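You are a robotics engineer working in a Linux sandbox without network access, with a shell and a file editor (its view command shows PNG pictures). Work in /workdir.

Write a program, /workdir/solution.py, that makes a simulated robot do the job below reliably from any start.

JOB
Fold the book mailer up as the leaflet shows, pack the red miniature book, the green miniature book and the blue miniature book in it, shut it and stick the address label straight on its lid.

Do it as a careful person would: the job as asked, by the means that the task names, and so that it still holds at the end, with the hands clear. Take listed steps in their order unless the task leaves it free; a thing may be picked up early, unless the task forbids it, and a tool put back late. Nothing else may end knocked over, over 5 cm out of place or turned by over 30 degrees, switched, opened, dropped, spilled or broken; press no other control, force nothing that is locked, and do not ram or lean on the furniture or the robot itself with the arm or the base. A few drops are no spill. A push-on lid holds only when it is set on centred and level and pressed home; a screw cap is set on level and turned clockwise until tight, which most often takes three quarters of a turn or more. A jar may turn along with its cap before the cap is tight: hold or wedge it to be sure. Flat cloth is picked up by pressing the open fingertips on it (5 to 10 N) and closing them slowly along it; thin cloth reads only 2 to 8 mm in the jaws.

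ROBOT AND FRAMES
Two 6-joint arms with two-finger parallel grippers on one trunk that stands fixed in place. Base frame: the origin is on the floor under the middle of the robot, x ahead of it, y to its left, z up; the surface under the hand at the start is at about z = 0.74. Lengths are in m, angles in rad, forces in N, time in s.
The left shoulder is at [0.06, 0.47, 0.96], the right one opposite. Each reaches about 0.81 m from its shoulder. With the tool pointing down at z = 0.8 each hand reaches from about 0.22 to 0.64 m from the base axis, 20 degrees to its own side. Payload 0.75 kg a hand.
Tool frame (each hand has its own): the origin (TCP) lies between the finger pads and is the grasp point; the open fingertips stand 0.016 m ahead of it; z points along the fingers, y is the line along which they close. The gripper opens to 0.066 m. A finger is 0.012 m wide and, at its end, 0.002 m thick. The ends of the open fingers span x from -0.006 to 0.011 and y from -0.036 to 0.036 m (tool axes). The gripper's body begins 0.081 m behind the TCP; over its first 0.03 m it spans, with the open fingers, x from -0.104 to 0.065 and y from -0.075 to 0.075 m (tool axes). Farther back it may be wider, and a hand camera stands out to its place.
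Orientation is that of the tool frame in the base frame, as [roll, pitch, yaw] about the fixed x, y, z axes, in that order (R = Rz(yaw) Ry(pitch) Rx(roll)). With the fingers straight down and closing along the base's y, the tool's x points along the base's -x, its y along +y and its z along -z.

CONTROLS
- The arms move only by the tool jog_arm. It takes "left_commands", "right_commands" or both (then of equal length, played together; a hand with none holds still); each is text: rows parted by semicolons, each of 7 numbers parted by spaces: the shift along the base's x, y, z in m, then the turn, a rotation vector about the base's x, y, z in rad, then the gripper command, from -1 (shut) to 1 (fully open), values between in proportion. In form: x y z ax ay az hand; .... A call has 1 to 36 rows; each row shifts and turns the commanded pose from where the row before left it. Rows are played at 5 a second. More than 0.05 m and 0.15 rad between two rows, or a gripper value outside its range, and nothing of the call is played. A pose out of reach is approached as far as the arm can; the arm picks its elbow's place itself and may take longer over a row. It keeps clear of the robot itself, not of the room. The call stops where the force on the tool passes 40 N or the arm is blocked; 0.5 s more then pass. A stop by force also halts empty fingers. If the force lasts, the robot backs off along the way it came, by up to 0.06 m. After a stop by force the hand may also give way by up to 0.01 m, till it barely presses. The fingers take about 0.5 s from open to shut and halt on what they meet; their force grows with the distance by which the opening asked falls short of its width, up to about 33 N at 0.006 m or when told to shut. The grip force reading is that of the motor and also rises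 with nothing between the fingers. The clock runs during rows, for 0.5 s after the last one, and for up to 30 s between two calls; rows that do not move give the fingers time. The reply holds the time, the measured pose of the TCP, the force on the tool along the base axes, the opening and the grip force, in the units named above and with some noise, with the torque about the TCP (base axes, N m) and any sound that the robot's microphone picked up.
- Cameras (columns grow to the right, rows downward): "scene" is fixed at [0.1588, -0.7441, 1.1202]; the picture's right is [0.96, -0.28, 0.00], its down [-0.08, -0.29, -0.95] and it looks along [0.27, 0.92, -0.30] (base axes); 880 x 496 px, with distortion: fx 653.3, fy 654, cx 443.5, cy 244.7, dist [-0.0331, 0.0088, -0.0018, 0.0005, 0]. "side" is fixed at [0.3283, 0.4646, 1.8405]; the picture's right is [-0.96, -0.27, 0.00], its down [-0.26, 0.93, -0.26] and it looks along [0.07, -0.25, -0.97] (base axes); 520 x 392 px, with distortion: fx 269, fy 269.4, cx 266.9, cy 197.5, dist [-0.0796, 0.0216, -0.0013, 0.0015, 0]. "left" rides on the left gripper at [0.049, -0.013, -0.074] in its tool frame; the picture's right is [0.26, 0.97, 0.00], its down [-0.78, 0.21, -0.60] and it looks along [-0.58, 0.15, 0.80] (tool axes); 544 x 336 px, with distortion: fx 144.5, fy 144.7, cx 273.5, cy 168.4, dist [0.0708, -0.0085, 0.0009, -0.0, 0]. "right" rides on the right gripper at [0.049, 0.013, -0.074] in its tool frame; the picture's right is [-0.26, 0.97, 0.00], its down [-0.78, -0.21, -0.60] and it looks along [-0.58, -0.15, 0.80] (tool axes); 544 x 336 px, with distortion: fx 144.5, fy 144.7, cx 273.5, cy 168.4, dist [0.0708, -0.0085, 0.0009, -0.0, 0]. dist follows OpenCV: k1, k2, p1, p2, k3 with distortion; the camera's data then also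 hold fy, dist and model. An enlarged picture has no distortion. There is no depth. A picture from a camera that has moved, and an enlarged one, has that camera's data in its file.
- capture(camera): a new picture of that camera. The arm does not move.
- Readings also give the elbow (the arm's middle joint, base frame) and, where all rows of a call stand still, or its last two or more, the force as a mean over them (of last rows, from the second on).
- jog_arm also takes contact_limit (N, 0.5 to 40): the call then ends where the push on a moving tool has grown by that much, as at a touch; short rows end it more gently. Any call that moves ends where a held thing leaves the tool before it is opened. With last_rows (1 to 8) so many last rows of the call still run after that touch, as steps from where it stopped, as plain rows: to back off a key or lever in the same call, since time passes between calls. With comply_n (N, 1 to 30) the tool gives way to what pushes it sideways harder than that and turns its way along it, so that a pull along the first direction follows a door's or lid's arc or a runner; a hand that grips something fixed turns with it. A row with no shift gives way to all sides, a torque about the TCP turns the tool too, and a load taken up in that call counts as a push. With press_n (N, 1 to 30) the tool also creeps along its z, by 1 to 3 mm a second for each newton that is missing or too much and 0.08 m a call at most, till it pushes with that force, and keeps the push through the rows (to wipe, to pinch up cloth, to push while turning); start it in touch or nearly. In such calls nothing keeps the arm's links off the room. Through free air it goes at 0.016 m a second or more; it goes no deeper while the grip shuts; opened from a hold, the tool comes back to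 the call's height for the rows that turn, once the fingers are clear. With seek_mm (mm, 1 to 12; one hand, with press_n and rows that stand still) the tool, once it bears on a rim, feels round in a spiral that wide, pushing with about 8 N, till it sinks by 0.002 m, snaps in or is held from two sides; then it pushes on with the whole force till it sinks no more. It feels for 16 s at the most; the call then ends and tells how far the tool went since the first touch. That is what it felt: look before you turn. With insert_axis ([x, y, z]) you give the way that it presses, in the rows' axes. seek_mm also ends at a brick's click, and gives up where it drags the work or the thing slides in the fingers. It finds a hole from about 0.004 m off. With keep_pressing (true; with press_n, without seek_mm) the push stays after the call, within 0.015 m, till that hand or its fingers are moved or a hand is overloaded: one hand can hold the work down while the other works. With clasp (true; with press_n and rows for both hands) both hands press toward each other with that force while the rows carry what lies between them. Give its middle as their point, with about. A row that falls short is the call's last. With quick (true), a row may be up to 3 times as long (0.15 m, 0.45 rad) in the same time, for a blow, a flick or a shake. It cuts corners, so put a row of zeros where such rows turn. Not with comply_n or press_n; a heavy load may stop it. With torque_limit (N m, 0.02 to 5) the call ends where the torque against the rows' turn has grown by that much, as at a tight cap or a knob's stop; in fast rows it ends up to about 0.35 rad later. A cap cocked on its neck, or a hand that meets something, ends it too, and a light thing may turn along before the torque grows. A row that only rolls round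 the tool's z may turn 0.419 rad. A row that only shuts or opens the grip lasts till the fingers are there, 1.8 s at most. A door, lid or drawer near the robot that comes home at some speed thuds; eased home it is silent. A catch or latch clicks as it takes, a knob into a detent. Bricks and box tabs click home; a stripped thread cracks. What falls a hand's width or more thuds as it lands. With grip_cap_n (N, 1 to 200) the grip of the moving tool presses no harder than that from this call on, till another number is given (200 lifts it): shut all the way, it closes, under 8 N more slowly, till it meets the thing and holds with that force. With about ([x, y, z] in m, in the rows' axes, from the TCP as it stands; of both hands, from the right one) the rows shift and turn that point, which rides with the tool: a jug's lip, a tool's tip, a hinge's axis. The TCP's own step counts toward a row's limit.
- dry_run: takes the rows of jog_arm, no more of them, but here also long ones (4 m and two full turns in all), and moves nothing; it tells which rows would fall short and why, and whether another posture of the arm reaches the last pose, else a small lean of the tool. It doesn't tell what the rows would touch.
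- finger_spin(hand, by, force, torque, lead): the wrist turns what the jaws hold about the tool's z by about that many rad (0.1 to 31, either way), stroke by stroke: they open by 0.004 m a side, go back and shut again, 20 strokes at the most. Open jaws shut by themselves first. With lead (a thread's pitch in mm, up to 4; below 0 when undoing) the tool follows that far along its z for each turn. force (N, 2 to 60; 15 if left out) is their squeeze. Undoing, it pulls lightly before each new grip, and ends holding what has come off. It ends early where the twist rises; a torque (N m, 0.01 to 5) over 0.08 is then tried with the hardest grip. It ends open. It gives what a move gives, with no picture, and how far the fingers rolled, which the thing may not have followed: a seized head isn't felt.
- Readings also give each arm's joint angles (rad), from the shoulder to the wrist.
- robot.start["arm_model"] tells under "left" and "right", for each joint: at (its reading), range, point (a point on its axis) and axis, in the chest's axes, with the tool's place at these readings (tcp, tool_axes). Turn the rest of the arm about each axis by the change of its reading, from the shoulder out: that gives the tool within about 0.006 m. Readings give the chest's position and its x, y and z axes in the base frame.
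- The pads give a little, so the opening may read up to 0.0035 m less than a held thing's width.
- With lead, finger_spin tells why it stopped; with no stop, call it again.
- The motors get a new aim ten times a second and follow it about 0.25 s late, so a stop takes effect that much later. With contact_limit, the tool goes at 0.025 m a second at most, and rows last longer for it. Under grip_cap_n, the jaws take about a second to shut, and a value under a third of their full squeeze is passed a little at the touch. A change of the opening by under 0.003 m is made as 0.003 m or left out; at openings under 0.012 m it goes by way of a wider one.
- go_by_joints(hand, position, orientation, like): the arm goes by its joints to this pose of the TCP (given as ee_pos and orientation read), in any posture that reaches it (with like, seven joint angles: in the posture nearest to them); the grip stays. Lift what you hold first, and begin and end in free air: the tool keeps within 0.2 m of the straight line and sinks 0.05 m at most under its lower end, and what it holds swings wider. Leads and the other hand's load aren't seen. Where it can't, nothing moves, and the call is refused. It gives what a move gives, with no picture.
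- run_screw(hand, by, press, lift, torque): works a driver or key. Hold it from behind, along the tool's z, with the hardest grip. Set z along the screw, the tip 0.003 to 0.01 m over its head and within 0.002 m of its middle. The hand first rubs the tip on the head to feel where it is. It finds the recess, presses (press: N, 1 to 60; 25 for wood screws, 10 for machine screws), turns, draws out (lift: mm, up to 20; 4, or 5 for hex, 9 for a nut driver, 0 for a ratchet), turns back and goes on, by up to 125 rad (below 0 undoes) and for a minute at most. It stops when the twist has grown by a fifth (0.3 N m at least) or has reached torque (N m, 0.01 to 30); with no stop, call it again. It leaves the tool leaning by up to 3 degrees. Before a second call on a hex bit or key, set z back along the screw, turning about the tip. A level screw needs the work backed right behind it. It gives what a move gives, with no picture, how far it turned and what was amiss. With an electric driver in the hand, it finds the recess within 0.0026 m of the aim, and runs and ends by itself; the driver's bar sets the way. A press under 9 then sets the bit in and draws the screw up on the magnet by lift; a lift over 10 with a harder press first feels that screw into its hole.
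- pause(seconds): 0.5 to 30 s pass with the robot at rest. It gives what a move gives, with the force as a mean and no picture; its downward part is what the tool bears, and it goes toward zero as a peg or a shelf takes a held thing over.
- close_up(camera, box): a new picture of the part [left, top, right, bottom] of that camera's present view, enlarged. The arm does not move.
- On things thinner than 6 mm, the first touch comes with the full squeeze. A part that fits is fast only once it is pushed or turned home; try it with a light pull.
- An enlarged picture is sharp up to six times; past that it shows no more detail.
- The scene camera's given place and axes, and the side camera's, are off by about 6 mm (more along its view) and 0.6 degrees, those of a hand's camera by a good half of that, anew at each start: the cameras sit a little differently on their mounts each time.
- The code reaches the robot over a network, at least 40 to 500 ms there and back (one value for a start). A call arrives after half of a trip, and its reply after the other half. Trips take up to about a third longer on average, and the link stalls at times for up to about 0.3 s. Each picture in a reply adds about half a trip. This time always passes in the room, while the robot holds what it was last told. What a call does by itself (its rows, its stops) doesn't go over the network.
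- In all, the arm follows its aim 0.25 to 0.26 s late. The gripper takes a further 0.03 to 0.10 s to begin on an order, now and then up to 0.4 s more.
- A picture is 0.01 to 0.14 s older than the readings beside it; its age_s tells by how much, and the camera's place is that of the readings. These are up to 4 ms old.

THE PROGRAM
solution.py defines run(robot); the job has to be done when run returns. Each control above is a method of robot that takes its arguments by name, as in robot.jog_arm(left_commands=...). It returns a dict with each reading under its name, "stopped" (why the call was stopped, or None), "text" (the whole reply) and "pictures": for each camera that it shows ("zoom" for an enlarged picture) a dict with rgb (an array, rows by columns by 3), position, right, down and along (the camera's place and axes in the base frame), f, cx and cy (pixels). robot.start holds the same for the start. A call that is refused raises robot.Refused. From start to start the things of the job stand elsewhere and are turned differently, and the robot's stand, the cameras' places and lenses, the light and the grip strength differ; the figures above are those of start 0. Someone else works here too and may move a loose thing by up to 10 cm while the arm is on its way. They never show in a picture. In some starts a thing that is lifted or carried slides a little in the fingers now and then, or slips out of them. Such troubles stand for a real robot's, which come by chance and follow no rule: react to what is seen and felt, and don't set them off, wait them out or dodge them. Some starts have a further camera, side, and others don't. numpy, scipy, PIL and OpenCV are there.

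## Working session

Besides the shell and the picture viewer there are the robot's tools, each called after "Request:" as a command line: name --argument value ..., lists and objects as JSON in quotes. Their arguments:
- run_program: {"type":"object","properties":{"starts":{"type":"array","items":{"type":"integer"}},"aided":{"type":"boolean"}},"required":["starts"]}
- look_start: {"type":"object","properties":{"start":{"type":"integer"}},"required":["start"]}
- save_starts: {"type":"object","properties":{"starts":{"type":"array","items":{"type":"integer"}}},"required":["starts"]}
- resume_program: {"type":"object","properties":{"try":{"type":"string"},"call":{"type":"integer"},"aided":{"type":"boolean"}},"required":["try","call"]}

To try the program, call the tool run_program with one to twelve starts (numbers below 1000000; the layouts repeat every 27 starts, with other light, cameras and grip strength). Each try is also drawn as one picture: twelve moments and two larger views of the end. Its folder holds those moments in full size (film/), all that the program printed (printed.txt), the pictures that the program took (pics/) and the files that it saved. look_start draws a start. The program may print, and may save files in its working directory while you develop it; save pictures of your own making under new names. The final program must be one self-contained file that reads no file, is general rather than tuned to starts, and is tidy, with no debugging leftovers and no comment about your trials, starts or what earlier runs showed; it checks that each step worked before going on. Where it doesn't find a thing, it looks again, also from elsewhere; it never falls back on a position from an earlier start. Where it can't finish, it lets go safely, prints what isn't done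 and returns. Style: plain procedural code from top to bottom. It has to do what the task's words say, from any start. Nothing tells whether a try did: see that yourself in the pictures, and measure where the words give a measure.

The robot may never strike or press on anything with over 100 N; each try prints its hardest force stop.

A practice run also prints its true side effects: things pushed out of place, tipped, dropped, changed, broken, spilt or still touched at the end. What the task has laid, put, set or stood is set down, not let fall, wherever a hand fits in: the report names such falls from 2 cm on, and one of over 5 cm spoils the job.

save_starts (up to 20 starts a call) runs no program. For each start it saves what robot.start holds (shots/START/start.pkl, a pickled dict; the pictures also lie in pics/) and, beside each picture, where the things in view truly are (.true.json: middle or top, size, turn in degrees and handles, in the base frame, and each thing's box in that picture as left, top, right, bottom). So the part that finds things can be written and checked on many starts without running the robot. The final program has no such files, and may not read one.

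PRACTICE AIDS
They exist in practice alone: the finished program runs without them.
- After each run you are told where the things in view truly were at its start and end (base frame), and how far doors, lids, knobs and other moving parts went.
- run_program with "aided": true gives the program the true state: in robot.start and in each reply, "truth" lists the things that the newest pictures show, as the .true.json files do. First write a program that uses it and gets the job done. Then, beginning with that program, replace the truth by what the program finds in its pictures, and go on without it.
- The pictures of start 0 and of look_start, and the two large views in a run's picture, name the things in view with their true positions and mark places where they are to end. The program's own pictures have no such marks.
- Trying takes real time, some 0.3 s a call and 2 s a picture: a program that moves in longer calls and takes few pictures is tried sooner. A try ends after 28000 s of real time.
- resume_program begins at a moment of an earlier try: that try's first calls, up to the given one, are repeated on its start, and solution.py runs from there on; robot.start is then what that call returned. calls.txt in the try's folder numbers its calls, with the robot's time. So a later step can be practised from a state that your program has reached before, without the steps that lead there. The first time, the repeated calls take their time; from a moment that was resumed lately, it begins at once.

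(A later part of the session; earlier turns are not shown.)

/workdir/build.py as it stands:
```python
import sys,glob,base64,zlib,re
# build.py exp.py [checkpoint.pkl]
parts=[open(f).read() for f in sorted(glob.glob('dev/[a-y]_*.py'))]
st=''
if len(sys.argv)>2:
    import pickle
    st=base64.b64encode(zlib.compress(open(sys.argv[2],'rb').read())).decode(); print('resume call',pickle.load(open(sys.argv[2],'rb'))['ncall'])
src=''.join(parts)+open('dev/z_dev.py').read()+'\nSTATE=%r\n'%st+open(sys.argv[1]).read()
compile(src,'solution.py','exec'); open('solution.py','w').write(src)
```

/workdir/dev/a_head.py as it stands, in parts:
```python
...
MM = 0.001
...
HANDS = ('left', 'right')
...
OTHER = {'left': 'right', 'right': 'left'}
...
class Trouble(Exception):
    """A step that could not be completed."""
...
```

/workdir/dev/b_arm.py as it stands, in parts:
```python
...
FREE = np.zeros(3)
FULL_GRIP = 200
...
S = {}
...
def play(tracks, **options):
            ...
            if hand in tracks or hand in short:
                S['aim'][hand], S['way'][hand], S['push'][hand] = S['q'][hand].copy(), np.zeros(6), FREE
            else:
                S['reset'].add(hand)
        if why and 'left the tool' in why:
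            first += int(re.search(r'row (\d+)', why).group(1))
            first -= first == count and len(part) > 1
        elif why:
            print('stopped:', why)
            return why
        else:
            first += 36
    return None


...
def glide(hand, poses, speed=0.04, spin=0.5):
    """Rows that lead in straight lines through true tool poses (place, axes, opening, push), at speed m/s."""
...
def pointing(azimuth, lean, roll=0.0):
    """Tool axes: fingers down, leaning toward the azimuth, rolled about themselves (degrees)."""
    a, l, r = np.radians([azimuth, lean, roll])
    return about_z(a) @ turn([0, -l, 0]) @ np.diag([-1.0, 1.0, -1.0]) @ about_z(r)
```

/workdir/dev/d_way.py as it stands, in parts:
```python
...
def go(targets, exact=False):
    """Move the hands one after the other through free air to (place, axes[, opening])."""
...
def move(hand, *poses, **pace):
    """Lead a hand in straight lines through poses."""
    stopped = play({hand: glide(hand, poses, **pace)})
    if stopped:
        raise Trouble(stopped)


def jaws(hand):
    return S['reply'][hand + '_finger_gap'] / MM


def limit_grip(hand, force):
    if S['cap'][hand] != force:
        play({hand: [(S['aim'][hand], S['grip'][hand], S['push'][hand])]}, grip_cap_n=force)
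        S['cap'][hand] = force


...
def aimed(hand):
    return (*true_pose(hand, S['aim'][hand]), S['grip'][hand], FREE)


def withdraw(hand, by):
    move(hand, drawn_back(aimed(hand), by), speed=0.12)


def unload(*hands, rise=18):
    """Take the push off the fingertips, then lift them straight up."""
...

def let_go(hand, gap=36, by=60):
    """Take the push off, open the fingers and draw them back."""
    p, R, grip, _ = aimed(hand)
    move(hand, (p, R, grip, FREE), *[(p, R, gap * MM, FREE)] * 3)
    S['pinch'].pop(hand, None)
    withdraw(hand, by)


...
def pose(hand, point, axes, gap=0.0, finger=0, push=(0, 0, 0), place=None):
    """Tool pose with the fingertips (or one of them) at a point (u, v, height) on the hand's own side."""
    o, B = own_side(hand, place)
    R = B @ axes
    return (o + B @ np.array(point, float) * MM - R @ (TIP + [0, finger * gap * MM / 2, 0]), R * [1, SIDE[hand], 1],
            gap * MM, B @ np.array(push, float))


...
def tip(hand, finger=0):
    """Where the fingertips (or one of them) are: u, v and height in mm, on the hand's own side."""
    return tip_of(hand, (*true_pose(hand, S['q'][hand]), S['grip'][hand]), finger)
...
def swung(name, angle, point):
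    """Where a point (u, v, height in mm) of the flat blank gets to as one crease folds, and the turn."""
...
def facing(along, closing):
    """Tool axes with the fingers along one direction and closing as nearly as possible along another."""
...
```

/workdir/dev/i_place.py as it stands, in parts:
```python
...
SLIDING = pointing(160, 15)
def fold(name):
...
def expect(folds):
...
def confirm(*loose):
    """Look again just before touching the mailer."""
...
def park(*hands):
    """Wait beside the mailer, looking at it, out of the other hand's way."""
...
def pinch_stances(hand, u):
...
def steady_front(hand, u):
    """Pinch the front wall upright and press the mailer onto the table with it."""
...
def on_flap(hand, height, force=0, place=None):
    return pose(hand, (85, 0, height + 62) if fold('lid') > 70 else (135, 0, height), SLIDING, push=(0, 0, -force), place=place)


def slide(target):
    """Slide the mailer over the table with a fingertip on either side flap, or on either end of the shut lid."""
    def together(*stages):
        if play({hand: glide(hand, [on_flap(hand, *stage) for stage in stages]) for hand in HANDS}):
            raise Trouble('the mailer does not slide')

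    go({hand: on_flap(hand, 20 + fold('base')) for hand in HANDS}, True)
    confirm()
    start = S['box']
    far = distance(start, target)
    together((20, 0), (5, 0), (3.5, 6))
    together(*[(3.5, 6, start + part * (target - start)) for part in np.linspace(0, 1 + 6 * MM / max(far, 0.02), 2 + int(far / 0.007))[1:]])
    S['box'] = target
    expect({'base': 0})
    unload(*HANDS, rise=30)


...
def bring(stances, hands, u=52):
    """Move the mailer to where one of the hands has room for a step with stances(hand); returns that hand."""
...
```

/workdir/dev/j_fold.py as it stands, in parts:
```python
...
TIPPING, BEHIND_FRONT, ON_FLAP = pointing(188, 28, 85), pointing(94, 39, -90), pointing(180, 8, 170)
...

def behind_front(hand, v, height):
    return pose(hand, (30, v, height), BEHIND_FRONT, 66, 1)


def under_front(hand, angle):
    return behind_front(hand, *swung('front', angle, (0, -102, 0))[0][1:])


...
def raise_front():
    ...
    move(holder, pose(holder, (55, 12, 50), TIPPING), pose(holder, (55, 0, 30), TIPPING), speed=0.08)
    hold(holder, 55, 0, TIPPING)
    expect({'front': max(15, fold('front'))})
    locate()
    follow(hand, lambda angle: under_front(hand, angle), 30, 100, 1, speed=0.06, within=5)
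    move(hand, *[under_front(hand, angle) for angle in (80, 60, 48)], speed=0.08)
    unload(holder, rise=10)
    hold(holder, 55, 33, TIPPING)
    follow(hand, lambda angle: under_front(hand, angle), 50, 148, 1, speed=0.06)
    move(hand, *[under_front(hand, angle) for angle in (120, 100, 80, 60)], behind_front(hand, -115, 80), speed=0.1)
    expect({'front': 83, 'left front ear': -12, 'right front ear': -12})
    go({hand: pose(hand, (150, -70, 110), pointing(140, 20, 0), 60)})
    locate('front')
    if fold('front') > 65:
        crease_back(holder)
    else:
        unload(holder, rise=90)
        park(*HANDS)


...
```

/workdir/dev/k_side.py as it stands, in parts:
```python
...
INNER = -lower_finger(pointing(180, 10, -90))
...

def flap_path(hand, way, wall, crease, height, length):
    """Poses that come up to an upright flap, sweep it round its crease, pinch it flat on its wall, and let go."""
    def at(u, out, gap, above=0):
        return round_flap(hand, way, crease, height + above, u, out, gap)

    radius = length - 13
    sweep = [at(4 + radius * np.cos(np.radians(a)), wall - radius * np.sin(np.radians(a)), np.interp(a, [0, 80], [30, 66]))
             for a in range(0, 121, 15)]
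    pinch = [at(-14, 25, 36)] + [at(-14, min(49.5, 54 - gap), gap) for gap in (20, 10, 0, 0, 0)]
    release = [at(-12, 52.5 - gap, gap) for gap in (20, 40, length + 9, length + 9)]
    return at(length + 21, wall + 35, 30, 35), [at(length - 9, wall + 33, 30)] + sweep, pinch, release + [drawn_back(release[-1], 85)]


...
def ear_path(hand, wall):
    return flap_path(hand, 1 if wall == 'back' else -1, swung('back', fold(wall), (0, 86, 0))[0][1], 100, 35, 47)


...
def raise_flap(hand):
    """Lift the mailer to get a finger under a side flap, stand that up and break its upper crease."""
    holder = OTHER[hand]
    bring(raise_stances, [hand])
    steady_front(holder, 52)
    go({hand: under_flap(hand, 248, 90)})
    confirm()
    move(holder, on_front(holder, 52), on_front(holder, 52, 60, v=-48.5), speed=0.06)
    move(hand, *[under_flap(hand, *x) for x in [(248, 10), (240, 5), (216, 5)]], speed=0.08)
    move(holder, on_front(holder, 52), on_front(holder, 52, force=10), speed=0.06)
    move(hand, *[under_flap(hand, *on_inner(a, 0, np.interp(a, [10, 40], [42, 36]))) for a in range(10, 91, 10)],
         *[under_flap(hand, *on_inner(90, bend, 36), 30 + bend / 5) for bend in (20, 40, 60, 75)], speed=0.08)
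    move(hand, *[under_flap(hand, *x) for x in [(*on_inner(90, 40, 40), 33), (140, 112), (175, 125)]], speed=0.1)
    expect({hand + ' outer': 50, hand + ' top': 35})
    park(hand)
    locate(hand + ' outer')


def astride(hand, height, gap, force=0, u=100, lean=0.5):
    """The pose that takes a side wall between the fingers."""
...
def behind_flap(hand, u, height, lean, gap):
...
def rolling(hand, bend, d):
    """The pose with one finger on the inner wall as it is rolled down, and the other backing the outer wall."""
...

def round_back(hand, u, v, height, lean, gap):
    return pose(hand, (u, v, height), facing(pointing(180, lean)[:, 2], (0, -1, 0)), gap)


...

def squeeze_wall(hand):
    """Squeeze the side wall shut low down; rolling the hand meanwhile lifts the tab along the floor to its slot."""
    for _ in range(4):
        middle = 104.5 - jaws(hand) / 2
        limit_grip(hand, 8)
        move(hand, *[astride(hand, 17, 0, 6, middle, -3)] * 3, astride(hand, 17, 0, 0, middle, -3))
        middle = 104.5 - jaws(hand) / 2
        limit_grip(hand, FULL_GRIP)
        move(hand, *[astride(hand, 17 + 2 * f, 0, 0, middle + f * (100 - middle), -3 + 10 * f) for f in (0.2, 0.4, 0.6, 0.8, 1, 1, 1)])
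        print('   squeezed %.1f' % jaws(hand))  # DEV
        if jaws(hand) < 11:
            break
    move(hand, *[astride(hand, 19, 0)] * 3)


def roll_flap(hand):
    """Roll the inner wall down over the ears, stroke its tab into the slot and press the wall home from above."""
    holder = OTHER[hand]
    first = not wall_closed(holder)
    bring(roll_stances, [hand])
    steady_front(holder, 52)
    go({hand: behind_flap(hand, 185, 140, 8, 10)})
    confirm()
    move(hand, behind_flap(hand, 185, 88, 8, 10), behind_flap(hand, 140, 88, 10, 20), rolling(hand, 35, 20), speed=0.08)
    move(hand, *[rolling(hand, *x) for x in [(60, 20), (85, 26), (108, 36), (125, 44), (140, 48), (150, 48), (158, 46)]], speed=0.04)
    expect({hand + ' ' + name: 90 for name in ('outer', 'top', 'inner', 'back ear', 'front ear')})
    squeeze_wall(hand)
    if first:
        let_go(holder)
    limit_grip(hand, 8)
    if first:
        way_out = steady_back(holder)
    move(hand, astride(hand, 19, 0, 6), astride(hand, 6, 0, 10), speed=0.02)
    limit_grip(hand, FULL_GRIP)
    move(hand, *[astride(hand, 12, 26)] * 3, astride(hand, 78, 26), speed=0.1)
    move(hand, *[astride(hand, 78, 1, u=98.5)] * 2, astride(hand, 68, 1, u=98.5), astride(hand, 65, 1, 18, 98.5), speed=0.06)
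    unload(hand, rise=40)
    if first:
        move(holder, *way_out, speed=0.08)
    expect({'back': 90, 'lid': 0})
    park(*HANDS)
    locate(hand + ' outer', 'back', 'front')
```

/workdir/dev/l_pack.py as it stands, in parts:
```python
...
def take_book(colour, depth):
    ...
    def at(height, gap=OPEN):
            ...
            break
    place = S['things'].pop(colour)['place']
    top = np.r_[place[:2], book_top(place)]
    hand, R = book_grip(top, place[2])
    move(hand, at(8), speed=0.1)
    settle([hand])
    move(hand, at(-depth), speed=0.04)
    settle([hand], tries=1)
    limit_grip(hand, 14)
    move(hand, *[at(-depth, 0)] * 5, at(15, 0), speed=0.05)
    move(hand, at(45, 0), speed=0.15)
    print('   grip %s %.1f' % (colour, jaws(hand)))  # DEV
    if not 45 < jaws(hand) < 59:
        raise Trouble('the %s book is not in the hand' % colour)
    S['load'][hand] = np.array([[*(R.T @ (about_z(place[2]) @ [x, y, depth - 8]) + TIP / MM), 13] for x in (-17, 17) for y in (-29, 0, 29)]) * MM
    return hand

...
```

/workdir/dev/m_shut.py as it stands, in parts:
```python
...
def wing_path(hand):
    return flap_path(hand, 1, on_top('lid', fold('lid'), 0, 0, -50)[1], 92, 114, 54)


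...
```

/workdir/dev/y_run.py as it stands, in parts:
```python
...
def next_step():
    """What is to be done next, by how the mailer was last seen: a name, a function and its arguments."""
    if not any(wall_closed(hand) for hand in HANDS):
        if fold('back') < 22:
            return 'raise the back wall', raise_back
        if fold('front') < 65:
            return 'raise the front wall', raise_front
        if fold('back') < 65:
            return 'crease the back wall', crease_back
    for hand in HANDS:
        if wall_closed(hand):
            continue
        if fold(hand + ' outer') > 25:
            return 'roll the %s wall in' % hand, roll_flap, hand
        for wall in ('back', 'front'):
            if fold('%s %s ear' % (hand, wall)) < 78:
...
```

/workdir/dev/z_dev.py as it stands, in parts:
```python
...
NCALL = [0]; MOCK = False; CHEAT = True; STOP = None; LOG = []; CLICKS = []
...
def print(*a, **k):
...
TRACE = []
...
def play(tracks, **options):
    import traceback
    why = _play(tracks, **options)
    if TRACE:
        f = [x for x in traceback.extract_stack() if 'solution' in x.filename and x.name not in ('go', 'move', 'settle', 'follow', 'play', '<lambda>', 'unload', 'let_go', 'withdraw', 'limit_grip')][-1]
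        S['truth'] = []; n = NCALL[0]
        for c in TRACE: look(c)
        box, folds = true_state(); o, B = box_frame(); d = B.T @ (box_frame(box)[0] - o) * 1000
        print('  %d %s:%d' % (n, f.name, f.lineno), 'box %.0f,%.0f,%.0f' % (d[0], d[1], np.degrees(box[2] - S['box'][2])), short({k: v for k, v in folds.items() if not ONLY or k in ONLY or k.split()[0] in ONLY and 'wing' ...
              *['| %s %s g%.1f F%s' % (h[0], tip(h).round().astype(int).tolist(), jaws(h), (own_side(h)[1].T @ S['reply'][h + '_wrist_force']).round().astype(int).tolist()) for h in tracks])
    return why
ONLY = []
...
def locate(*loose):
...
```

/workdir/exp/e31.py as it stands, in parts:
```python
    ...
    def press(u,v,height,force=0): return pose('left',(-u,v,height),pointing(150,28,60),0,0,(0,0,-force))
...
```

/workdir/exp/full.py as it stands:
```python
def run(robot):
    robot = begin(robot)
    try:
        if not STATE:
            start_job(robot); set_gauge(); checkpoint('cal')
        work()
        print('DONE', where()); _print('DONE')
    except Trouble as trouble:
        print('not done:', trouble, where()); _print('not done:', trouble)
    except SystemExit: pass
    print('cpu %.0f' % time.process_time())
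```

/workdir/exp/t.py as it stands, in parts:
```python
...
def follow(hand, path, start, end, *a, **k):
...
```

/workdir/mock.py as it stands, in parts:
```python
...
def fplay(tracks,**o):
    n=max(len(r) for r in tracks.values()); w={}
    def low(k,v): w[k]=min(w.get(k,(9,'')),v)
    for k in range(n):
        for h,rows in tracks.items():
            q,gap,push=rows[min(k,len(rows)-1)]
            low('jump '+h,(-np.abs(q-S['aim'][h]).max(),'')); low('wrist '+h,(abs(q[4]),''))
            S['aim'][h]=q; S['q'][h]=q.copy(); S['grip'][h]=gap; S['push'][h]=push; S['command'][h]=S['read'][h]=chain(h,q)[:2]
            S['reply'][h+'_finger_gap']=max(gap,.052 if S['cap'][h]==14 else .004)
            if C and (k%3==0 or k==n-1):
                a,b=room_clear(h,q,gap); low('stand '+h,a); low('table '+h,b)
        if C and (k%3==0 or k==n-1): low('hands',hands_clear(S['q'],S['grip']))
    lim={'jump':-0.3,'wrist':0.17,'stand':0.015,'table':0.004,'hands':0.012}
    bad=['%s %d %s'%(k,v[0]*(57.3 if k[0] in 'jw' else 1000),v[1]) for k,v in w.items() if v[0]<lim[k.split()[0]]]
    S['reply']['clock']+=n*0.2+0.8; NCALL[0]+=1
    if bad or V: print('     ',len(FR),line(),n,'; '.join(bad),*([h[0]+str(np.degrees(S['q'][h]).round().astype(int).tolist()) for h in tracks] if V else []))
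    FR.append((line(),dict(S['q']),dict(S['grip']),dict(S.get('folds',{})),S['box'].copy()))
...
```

View /workdir/runs/078_start2/film.png

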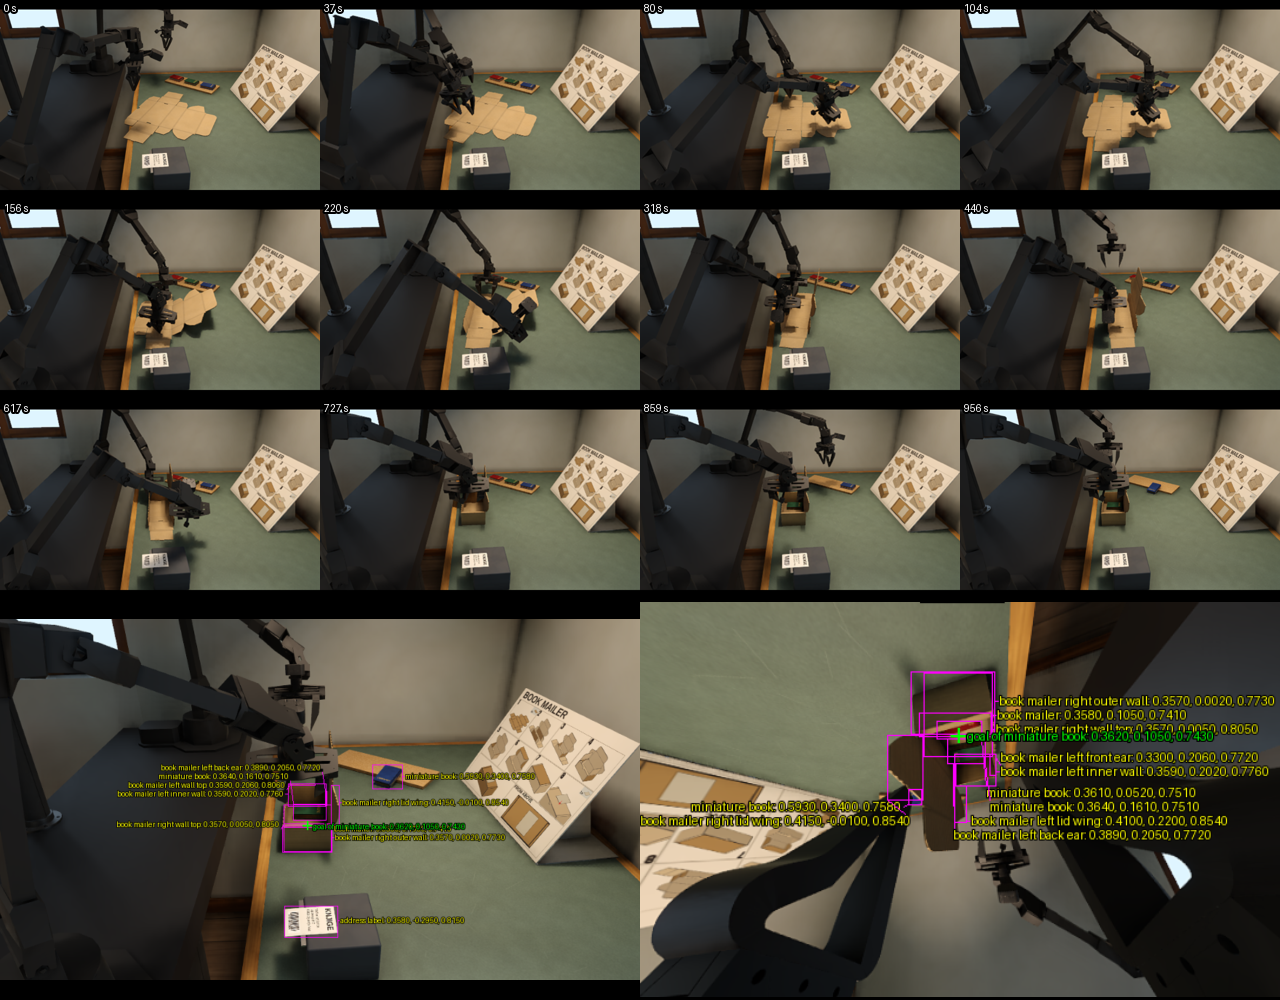

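```bash
cd /workdir && python3 - <<'EOF'
import re
def sub(f,a,b,n=1):
    s=open(f).read(); assert a in s,(f,a); open(f,'w').write(s.replace(a,b,n))
# pressing tolerates stops
sub('dev/d_way.py','''def jaws(hand):''','''def press(hand, *poses, **pace):
    """Lead a hand through poses that press on something; a stop by force only shows that it presses."""
    play({hand: glide(hand, poses, **pace)})


def jaws(hand):''')
# front overfold
sub('dev/j_fold.py','''def behind_front(hand, v, height):
    return pose(hand, (30, v, height), BEHIND_FRONT, 66, 1)


def under_front(hand, angle):
    return behind_front(hand, *swung('front', angle, (0, -102, 0))[0][1:])
''','''def behind_front(hand, v, height, force=0):
    return pose(hand, (30, v, height), BEHIND_FRONT, 66, 1, (0, 0, -force))


def under_front(hand, angle, force=0):
    return behind_front(hand, *swung('front', angle, (0, -102, 0))[0][1:], force)
''')
sub('dev/j_fold.py','''    follow(hand, lambda angle: under_front(hand, angle), 50, 148, 1, speed=0.06)
    move(hand, *[under_front(hand, angle) for angle in (120, 100, 80, 60)], behind_front(hand, -115, 80), speed=0.1)
    expect({'front': 83, 'left front ear': -12, 'right front ear': -12})
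''','''    follow(hand, lambda angle: under_front(hand, angle), 50, 128, 1, speed=0.06, within=3)
    move(holder, pose(holder, (55, 33, 3.5), TIPPING, push=(0, 0, -8)))
    press(hand, *[under_front(hand, *x) for x in [(140, 5), (148, 10), (156, 11), (163, 13), (163, 13)]])
    move(hand, *[under_front(hand, angle) for angle in (145, 120, 100, 80, 60)], behind_front(hand, -115, 80), speed=0.1)
    expect({'front': 92, 'left front ear': -40, 'right front ear': -40})
''')
sub('dev/j_fold.py',"    locate('front')\n    if fold('front') > 65:","    locate('front', 'left front ear', 'right front ear')\n    if fold('front') > 75:")
sub('dev/y_run.py','''    if not any(wall_closed(hand) for hand in HANDS):
        if fold('back') < 22:
            return 'raise the back wall', raise_back
        if fold('front') < 65:
            return 'raise the front wall', raise_front
        if fold('back') < 65:''','''    if not any(fold(hand + part) > 25 for hand in HANDS for part in (' back ear', ' front ear', ' outer')):
        if fold('back') < 22:
            return 'raise the back wall', raise_back
        if fold('front') < 60:
            return 'raise the front wall', raise_front
        if fold('back') < 58:''')
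sub('dev/j_fold.py',"if fold('front') > 75:","if fold('front') > 60:")
# flap path with the flap's own angle
sub('dev/k_side.py','''def flap_path(hand, way, wall, crease, height, length):''','''def flap_path(hand, way, wall, crease, height, length, angle):''')
sub('dev/k_side.py','''    radius = length - 13
    sweep = [at(4 + radius * np.cos(np.radians(a)), wall - radius * np.sin(np.radians(a)), np.interp(a, [0, 80], [30, 66]))
             for a in range(0, 121, 15)]
''','''    radius, bent = length - 13, np.radians(min(angle, 0))
    outside = wall + 27 - 0.75 * length * np.sin(bent)
    sweep = [at(4 + radius * np.cos(a), wall - radius * np.sin(a), np.interp(a, [0, 1.4], [12, 66]))
             for a in np.linspace(bent, 2.1, 10)]
''')
sub('dev/k_side.py',"return at(length + 21, wall + 35, 30, 35), [at(length - 9, wall + 33, 30)] + sweep,","return at(length + 21, outside + 2, 12, 35), [at(length * np.cos(bent) - 9, outside, 12)] + sweep,")
sub('dev/k_side.py',"    return flap_path(hand, 1 if wall == 'back' else -1, swung('back', fold(wall), (0, 86, 0))[0][1], 100, 35, 47)",
"    return flap_path(hand, 1 if wall == 'back' else -1, swung('back', fold(wall), (0, 86, 0))[0][1], 100, 35, 47,\n                     fold('%s %s ear' % (hand, wall)))")
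sub('dev/m_shut.py',"92, 114, 54)","92, 114, 54, fold(hand + ' wing'))")
s=open('dev/k_side.py').read()
i=s.index('def round_back(')
s=s[:i]+'''def round_back(hand, u, v, height, lean, gap, force=0):
    return pose(hand, (u, v, height), facing(pointing(180, lean)[:, 2], (0, -1, 0)), gap, push=(0, 0, -force))


def way_to_back(hand):
    v = swung('back', fold('back'), (0, 100, 0))[0][1]
    return [round_back(hand, *x, 56) for x in [(154, v + 5, 76, 38), (112, v + 3, 62, 47), (86, v, 40, 58)]]


def wall_closed(hand):
    return fold(hand + ' outer') > 80 and fold(hand + ' top') + fold(hand + ' inner') > 160


def way_to_roll(hand):
    """Poses that stand the side flap up and begin to roll it; one that is rolled already is taken by its outer wall."""
    if fold(hand + ' inner') > 35:
        return [pose(hand, (u, -22, height), pointing(180, lean, -90), 66, -INNER) for u, height, lean in [
            (185, 100, 30), (172, 42, 36), (135, 44, 34), (108, 48, 28)]] + [rolling(hand, 108, 36)]
    return [behind_flap(hand, *x) for x in [(185, 140, 8, 10), (185, 88, 8, 10), (140, 88, 10, 20)]] + [
        rolling(hand, *x) for x in [(35, 20), (60, 20), (85, 26), (108, 36)]]


def roll_stances(hand):
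    holder = OTHER[hand]
    holding = pinch_stances(holder, 52) if wall_closed(holder) else [(holder, target) for target in way_to_back(holder)]
    return holding + [(hand, target) for target in (
        *way_to_roll(hand), rolling(hand, 158, 46), astride(hand, 6, 0), astride(hand, 17, 0, lean=-3), astride(hand, 118, 26))]


def steady_back(hand):
    """Pinch the back wall upright, reaching in over its ear, and press the mailer onto the table with it."""
    park(*HANDS)
    go({hand: way_to_back(hand)[0]}, True)
    confirm('back', 'front')
    v = swung('back', fold('back'), (0, 100, 0))[0][1]
    move(hand, *way_to_back(hand), speed=0.08)
    move(hand, *[round_back(hand, 86, np.interp(gap, [20, 50], [50, v]), 40, 58, gap) for gap in (35, 20, 8, 0, 0, 0)],
         round_back(hand, 86, 50, 40, 58, 0, 8))
    if jaws(hand) < 1.2:
        raise Trouble('the back wall is not between the fingers')
    S['pinch'][hand] = 'back'
    expect({'back': 90})


'''+s[s.index('def squeeze_wall('):s.index('def roll_flap(')]+'''def roll_flap(hand):
    """Roll the inner wall down over the ears, stroke its tab into the slot and press the wall home from above."""
    holder = OTHER[hand]
    bring(roll_stances, [hand])
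    steady_front(holder, 52) if wall_closed(holder) else steady_back(holder)
    go({hand: way_to_roll(hand)[0]})
    confirm()
    move(hand, *way_to_roll(hand)[:4], speed=0.08)
    move(hand, *way_to_roll(hand)[4:], *[rolling(hand, *x) for x in [(125, 44), (140, 48), (150, 48), (158, 46)]], speed=0.04)
    expect({hand + ' ' + name: 90 for name in ('outer', 'top', 'inner', 'back ear', 'front ear')})
    squeeze_wall(hand)
    limit_grip(hand, 8)
    press(hand, astride(hand, 19, 0, 6), astride(hand, 6, 0, 10), speed=0.02)
    limit_grip(hand, FULL_GRIP)
    move(hand, *[astride(hand, 12, 26)] * 3, astride(hand, 78, 26), speed=0.1)
    move(hand, *[astride(hand, 78, 1, u=98.5)] * 2, astride(hand, 68, 1, u=98.5), speed=0.06)
    press(hand, astride(hand, 65, 1, 17, 98.5), speed=0.06)
    unload(hand, rise=40)
    expect({'back': 90, 'lid': 0})
    park(*HANDS)
    locate(hand + ' outer', 'back', 'front')
'''
open('dev/k_side.py','w').write(s)
sub('dev/d_way.py','''def let_go(hand, gap=36, by=60):
    """Take the push off, open the fingers and draw them back."""
    p, R, grip, _ = aimed(hand)
    move(hand, (p, R, grip, FREE), *[(p, R, gap * MM, FREE)] * 3)
    S['pinch'].pop(hand, None)
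    withdraw(hand, by)
''','''def let_go(hand, gap=40, by=60):
    """Take the push off, open the fingers and draw them back."""
    p, R, grip, _ = aimed(hand)
    move(hand, (p, R, grip, FREE), *[(p, R, gap * MM, FREE)] * 3)
    withdraw(hand, by + 30 * (S['pinch'].pop(hand, None) == 'back'))
''')
sub('dev/i_place.py','''    return pose(hand, (85, 0, height + 62) if fold('lid') > 70 else (135, 0, height), SLIDING, push=(0, 0, -force), place=place)''',
'''    point = (85, 0, height + 62) if fold('lid') > 70 else (135, 83, height) if fold('back') < 8 else (135, 20, height)
    return pose(hand, point, SLIDING, push=(0, 0, -force), place=place)''')
sub('dev/i_place.py','with a fingertip on either side flap, or on either end of the shut lid','with a fingertip on a flat flap at either side, or on either end of the shut lid')
sub('dev/l_pack.py','limit_grip(hand, 14)','limit_grip(hand, 22)')
sub('mock.py',"S['cap'][h]==14","S['cap'][h]==22")
sub('dev/z_dev.py',"    if TRACE:\n        f = [x for x in traceback.extract_stack() if 'solution' in x.filename and x.name not in ('go', 'move', 'settle', 'follow', 'play', '<lambda>', 'unload', 'let_go', 'withdraw', 'limit_grip')][-1]\n",
"    f = [x for x in traceback.extract_stack() if 'solution' in x.filename and x.name not in ('go', 'move', 'press', 'settle', 'follow', 'play', '<lambda>', 'unload', 'let_go', 'withdraw', 'limit_grip')][-1]\n    if why: print('   STOP', NCALL[0], '%s:%d' % (f.name, f.lineno), why[:32], {h: len(r) for h, r in tracks.items()}, *[(h[0], tip(h).round().astype(int).tolist(), S['reply'][h + '_wrist_force'], np.degrees(S['q'][h]).round().astype(int).tolist()) for h in HANDS if h + ' hand' in why])\n    if TRACE:\n")
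sub('dev/b_arm.py',"            print('stopped:', why)\n","")
EOF
cat exp/full.py > exp/t.py; cat >> exp/t.py <<'EOF'
TRACE[:] = ['side', 'scene']; ONLY[:] = ['left', 'front', 'back', 'base', 'lid', 'left wing']
STOP = lambda name, n: n > 1 or 'left wall' not in name
EOF
python3 build.py exp/full.py; python3 mock.py 7 -c | cut -c1-150; python3 build.py exp/t.py runs/078_start7/ck_232.pkl
```

```text
>> raise the back wall [3, 7s] 335,48,-74 
   plan back_stances right 17 [360.  40. -90.]
   plan back_stances right 17 None
>> raise the front wall [28, 70s] 360,40,-90 B=35 RW=9
   plan front_stances right 12 [400.  40. -90.]
   plan front_stances right 12 None
>> fold the left back ear in [63, 157s] 400,40,-90 B=80 F=92 LBE=-13 LFE=-40 LW=-15 L=5 RBE=-13 RFE=-40 RW=9
   plan ear_stances left 7 None
>> fold the left front ear in [71, 181s] 400,40,-90 B=84 F=90 LBE=100 LFE=-40 LW=-15 L=5 RBE=-13 RFE=-40 RW=9
   plan ear_stances left 7 None
>> raise the left wall [76, 194s] 400,40,-90 B=84 F=90 LBE=100 LFE=100 LW=-15 L=5 RBE=-13 RFE=-40 RW=9
   plan raise_stances left 12 None
>> roll the left wall in [83, 215s] 400,40,-90 B=84 F=90 LBE=100 LFE=100 LO=50 LT=35 LW=-15 L=5 RBE=-13 RFE=-40 RW=9
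   plan roll_stances left 21 None
   squeezed 4.0
>> fold the right back ear in [108, 269s] 400,40,-90 B=90 F=90 LW=-15 RBE=-13 RFE=-40 RW=9
   plan ear_stances right 19 [400. 150. -90.]
   plan ear_stances right 19 None
>> fold the right front ear in [119, 300s] 400,150,-90 B=90 F=90 LW=-15 RBE=100 RFE=-40 RW=9
   plan ear_stances right 19 None
>> raise the right wall [124, 314s] 400,150,-90 B=90 F=90 LW=-15 RBE=100 RFE=100 RW=9
   plan raise_stances right 19 None
>> roll the right wall in [131, 335s] 400,150,-90 B=90 F=90 LW=-15 RBE=100 RFE=100 RO=50 RT=35 RW=9
   plan roll_stances right 19 [360. 110. -90.]
   plan roll_stances right 19 None
   squeezed 4.0
>> pack the red book [152, 382s] 360,110,-90 B=90 F=90 LW=-15 RW=9
   plan pack_stances left 23 None
   grip red 52.0
   packed red [58. -0.  0.]
>> pack the green book [167, 419s] 360,110,-90 B=90 F=90 LW=-15 RW=9
   plan pack_stances left 23 None
   grip green 52.0
   packed green [-58.   0.   0.]
>> pack the blue book [182, 460s] 360,110,-90 B=90 F=90 LW=-15 RW=9
   plan pack_stances left 23 None
   grip blue 52.0
   packed blue [0. 0. 0.]
>> fold the left wing in [194, 496s] 360,110,-90 B=90 F=90 LW=-15 RW=9
   plan wing_stances left 24 None
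>> fold the right wing in [206, 534s] 360,110,-90 B=90 F=90 LW=102 RW=9
   plan wing_stances right 27 None
>> shut the lid [217, 567s] 360,110,-90 B=90 F=90 LW=102 RW=102
   plan lid_stances left 13 None
>> stick the label on [242, 645s] 360,110,-90 B=90 F=90 LW=90 L=90 RW=90 T=90
   plan label_stances right 16 None
   label grip 176 -0.21
      244 take_label:2014 6 table right 1 finger-feeder
      245 take_label:2016 9 table right 0 finger-feeder
   tight route right -0.24472433535771293 [ -0.6 125. ]
DONE 360,110,-90 B=90 F=90 LW=90 L=90 RW=90 T=90
DONE
cpu 53
time 721.7999999999993
resume call 232
```

```bash
cd /workdir && cat exp/full.py > exp/t.py; cat >> exp/t.py <<'EOF'
TRACE[:] = ['side', 'scene']; ONLY[:] = ['left', 'front', 'back', 'base', 'lid', 'left wing']
STOP = lambda name, n: n > 1 or 'raise the left wall' not in name
EOF
python3 build.py exp/t.py runs/078_start7/ck_232.pkl
```

```text
resume call 232
```

Request:
resume_program --try "078_start7" --call 232 --aided true

```text
start 7: the program ran to its end; ended at 378 s after 25 calls; force stops 1, the hardest at 40 N; side effects: parcel front is still touched; picture: runs/082_start7/film.png
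truly, at the start (base frame, m): book mailer middle [0.335, 0.048, 0.741], turned -74.0 degrees; miniature book middle [0.496, 0.317, 0.76], turned -25.0 degrees; book mailer inside top [0.339, 0.05, 0.743], turned -74.0 degrees; miniature book middle [0.536, 0.417, 0.76], turned -22.0 degrees; miniature book middle [0.576, 0.517, 0.76], turned -19.0 degrees; address label middle [0.381, -0.276, 0.815], turned -99.0 degrees; book board middle [0.536, 0.417, 0.746], turned -22.0 degrees; book mailer front wall middle [0.256, 0.025, 0.741], turned to 0.0 degrees (shut 90.0, open 0.0); book mailer right front ear middle [0.291, -0.092, 0.741], turned to -0.0 degrees (shut 90.0, open 0.0); book mailer right outer wall middle [0.373, -0.081, 0.741], turned to -0.0 degrees (shut 90.0, open 0.0); book mailer left lid wing middle [0.461, 0.205, 0.741], turned to 0.0 degrees (shut 90.0, open 0.0); book mailer right wall top middle [0.383, -0.115, 0.741], turned to -0.0 degrees (shut 90.0, open 0.0); book mailer left back ear middle [0.38, 0.189, 0.741], turned to 0.0 degrees (shut 90.0, open 0.0); book mailer back wall middle [0.415, 0.072, 0.741], turned to -0.0 degrees (shut 90.0, open 0.0); book mailer right back ear middle [0.448, -0.047, 0.741], turned to 0.0 degrees (shut 90.0, open 0.0); book mailer right inner wall middle [0.392, -0.147, 0.741], turned to -0.0 degrees (shut 90.0, open 0.0)
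truly, at the end (base frame, m): book mailer middle [0.348, 0.009, 0.742], turned -102.0 degrees; miniature book middle [0.496, 0.317, 0.76], turned -25.0 degrees; book mailer inside top [0.352, 0.009, 0.743], turned -102.0 degrees; miniature book middle [0.536, 0.417, 0.76], turned -22.0 degrees; miniature book middle [0.576, 0.517, 0.76], turned -19.0 degrees; address label middle [0.381, -0.276, 0.815], turned -99.0 degrees; book mailer right front ear middle [0.27, -0.099, 0.772], turned to -7.8 degrees (shut 90.0, open 0.0); book mailer front wall middle [0.298, 0.02, 0.773], turned to 90.1 degrees (shut 90.0, open 0.0); book mailer right outer wall middle [0.321, -0.123, 0.742], turned to 0.4 degrees (shut 90.0, open 0.0); book mailer left inner wall middle [0.382, 0.168, 0.819], turned to 1.4 degrees (shut 90.0, open 0.0); book mailer right wall top middle [0.314, -0.157, 0.742], turned to -0.3 degrees (shut 90.0, open 0.0); book mailer back wall middle [0.416, -0.005, 0.768], turned to 57.1 degrees (shut 90.0, open 0.0); book mailer right back ear middle [0.392, -0.125, 0.765], turned to -6.2 degrees (shut 90.0, open 0.0); book mailer left wall top middle [0.38, 0.158, 0.787], turned to 29.6 degrees (shut 90.0, open 0.0); book mailer right inner wall middle [0.307, -0.19, 0.742], turned to 0.3 degrees (shut 90.0, open 0.0); book mailer left front ear middle [0.339, 0.109, 0.772], turned to 101.1 degrees (shut 90.0, open 0.0)
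truly, parts that move: book mailer front wall turns from 90 (shut) to 0 (open) degrees: 0 at the start, 0 to 145.2 on the way, 90.1 at the end; book mailer right front ear turns from 90 (shut) to 0 (open) degrees: -0 at the start, -21.8 to -0 on the way, -7.8 at the end; book mailer right outer wall turns from 90 (shut) to 0 (open) degrees: -0 at the start, -0 to 2.9 on the way, 0.4 at the end; book mailer left lid wing turns from 90 (shut) to 0 (open) degrees: 0 at the start, -41.8 to 20.7 on the way, -14 at the end; book mailer right wall top turns from 90 (shut) to 0 (open) degrees: -0 at the start, -0.4 to 0.2 on the way, -0.3 at the end; book mailer left back ear turns from 90 (shut) to 0 (open) degrees: 0 at the start, -23.2 to 93.6 on the way, 93.6 at the end; book mailer back wall turns from 90 (shut) to 0 (open) degrees: -0 at the start, -0 to 93.2 on the way, 57.1 at the end; book mailer right back ear turns from 90 (shut) to 0 (open) degrees: 0 at the start, -23.2 to 0 on the way, -6.2 at the end
```

```bash
cd /workdir && cat runs/082_start7/out.txt | cut -c1-200; ls runs/082_start7/pics | head -40
```

```text
>> raise the left wall [232, 351s] 349,16,-101 B=77 F=90 LBE=100 LFE=101 LW=-14 RBE=-9 RFE=-8 RW=7
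   plan raise_stances left 18 None
  233 raise_flap:1552 box 0,0,-0 B=77 F=90 LBE=100 LFE=101 LW=-14 | l [222, -28, 106] g66.0 F[0, 2, 3]
  238 raise_flap:1554 box 1,-1,-0 B=75 tilt=15 F=74 LBE=100 LFE=101 LW=-14 | r [52, -49, 60] g1.8 F[0, 1, -8]
  241 raise_flap:1555 box 1,0,-0 B=75 tilt=16 F=74 LBE=29 LFE=101 LW=-14 | l [192, -26, 22] g66.0 F[5, -7, 5]
  244 raise_flap:1556 box 5,-0,-1 B=74 F=90 LBE=29 LFE=101 LI=3 LO=6 LT=3 LW=-14 | r [55, -52, 33] g1.8 F[2, 0, 18]
  247 raise_flap:1557 box 4,-0,-1 B=50 F=90 LBE=94 LFE=101 LI=14 LO=90 LT=56 LW=-14 | l [41, -26, 104] g65.7 F[-1, 2, 7]
  250 raise_flap:1559 box 4,-0,-1 B=57 F=90 LBE=100 LFE=101 LO=42 LT=30 LW=-14 | l [148, -27, 141] g66.0 F[-4, 11, -4]
  253 park:1159 box 4,-0,-1 B=57 F=90 LBE=100 LFE=101 LO=41 LT=30 LW=-14 | l [201, -20, 170] g66.0 F[-3, 8, -3]
>> roll the left wall in [257, 376s] 348,11,-102 B=57 F=90 LBE=100 LFE=101 LO=41 LT=30 LW=-14 RBE=-6 RFE=-8 RW=7
cpu 2
270_side.json
270_side.png
272_side.json
272_side.png
273_scene.json
273_scene.png
274_left.json
274_left.png
275_right.json
275_right.png
277_side.json
277_side.png
278_scene.json
278_scene.png
280_side.json
280_side.png
281_scene.json
281_scene.png
283_side.json
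283_side.png
284_scene.json
284_scene.png
286_side.json
286_side.png
287_scene.json
287_scene.png
289_side.json
289_side.png
290_scene.json
290_scene.png
292_side.json
292_side.png
293_scene.json
293_scene.png
294_zoom.json
294_zoom.png
295_right.json
295_right.png
```

```bash
cd /workdir && python3 - <<'EOF'
import cv2,numpy as np
d='runs/082_start7/pics/'
a=[cv2.resize(cv2.imread(d+f)[y0:y1,x0:x1],None,fx=k,fy=k,interpolation=cv2.INTER_CUBIC) for f,(y0,y1,x0,x1,k) in [('287_scene.png',(130,400,300,600,2)),('286_side.png',(50,185,220,370,4))]]
cv2.imwrite('tmp/a.png',np.hstack(a))
EOF
```

```text
(no output)
```

View /workdir/tmp/a.png

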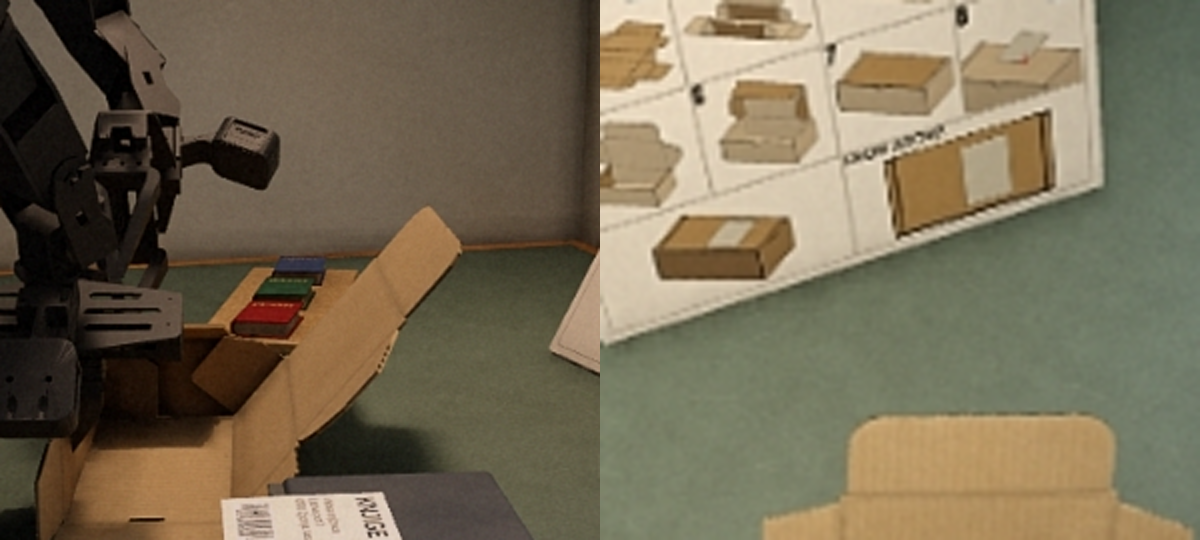

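```bash
cd /workdir && sed -i 's/for bend in (20, 40, 60, 75)\]/for bend in (20, 40, 58)]/; s/hand + '"' top': 35})/hand + ' top': 26})/" dev/k_side.py && sed -i "s/hand + ' top': 35})/hand + ' top': 26})/" dev/k_side.py && grep -n "top': 26\|58)\], speed" dev/k_side.py; python3 build.py exp/full.py
```

```text
89:         *[under_flap(hand, *on_inner(90, bend, 36), 30 + bend / 5) for bend in (20, 40, 58)], speed=0.08)
91:    expect({hand + ' outer': 50, hand + ' top': 26})
```

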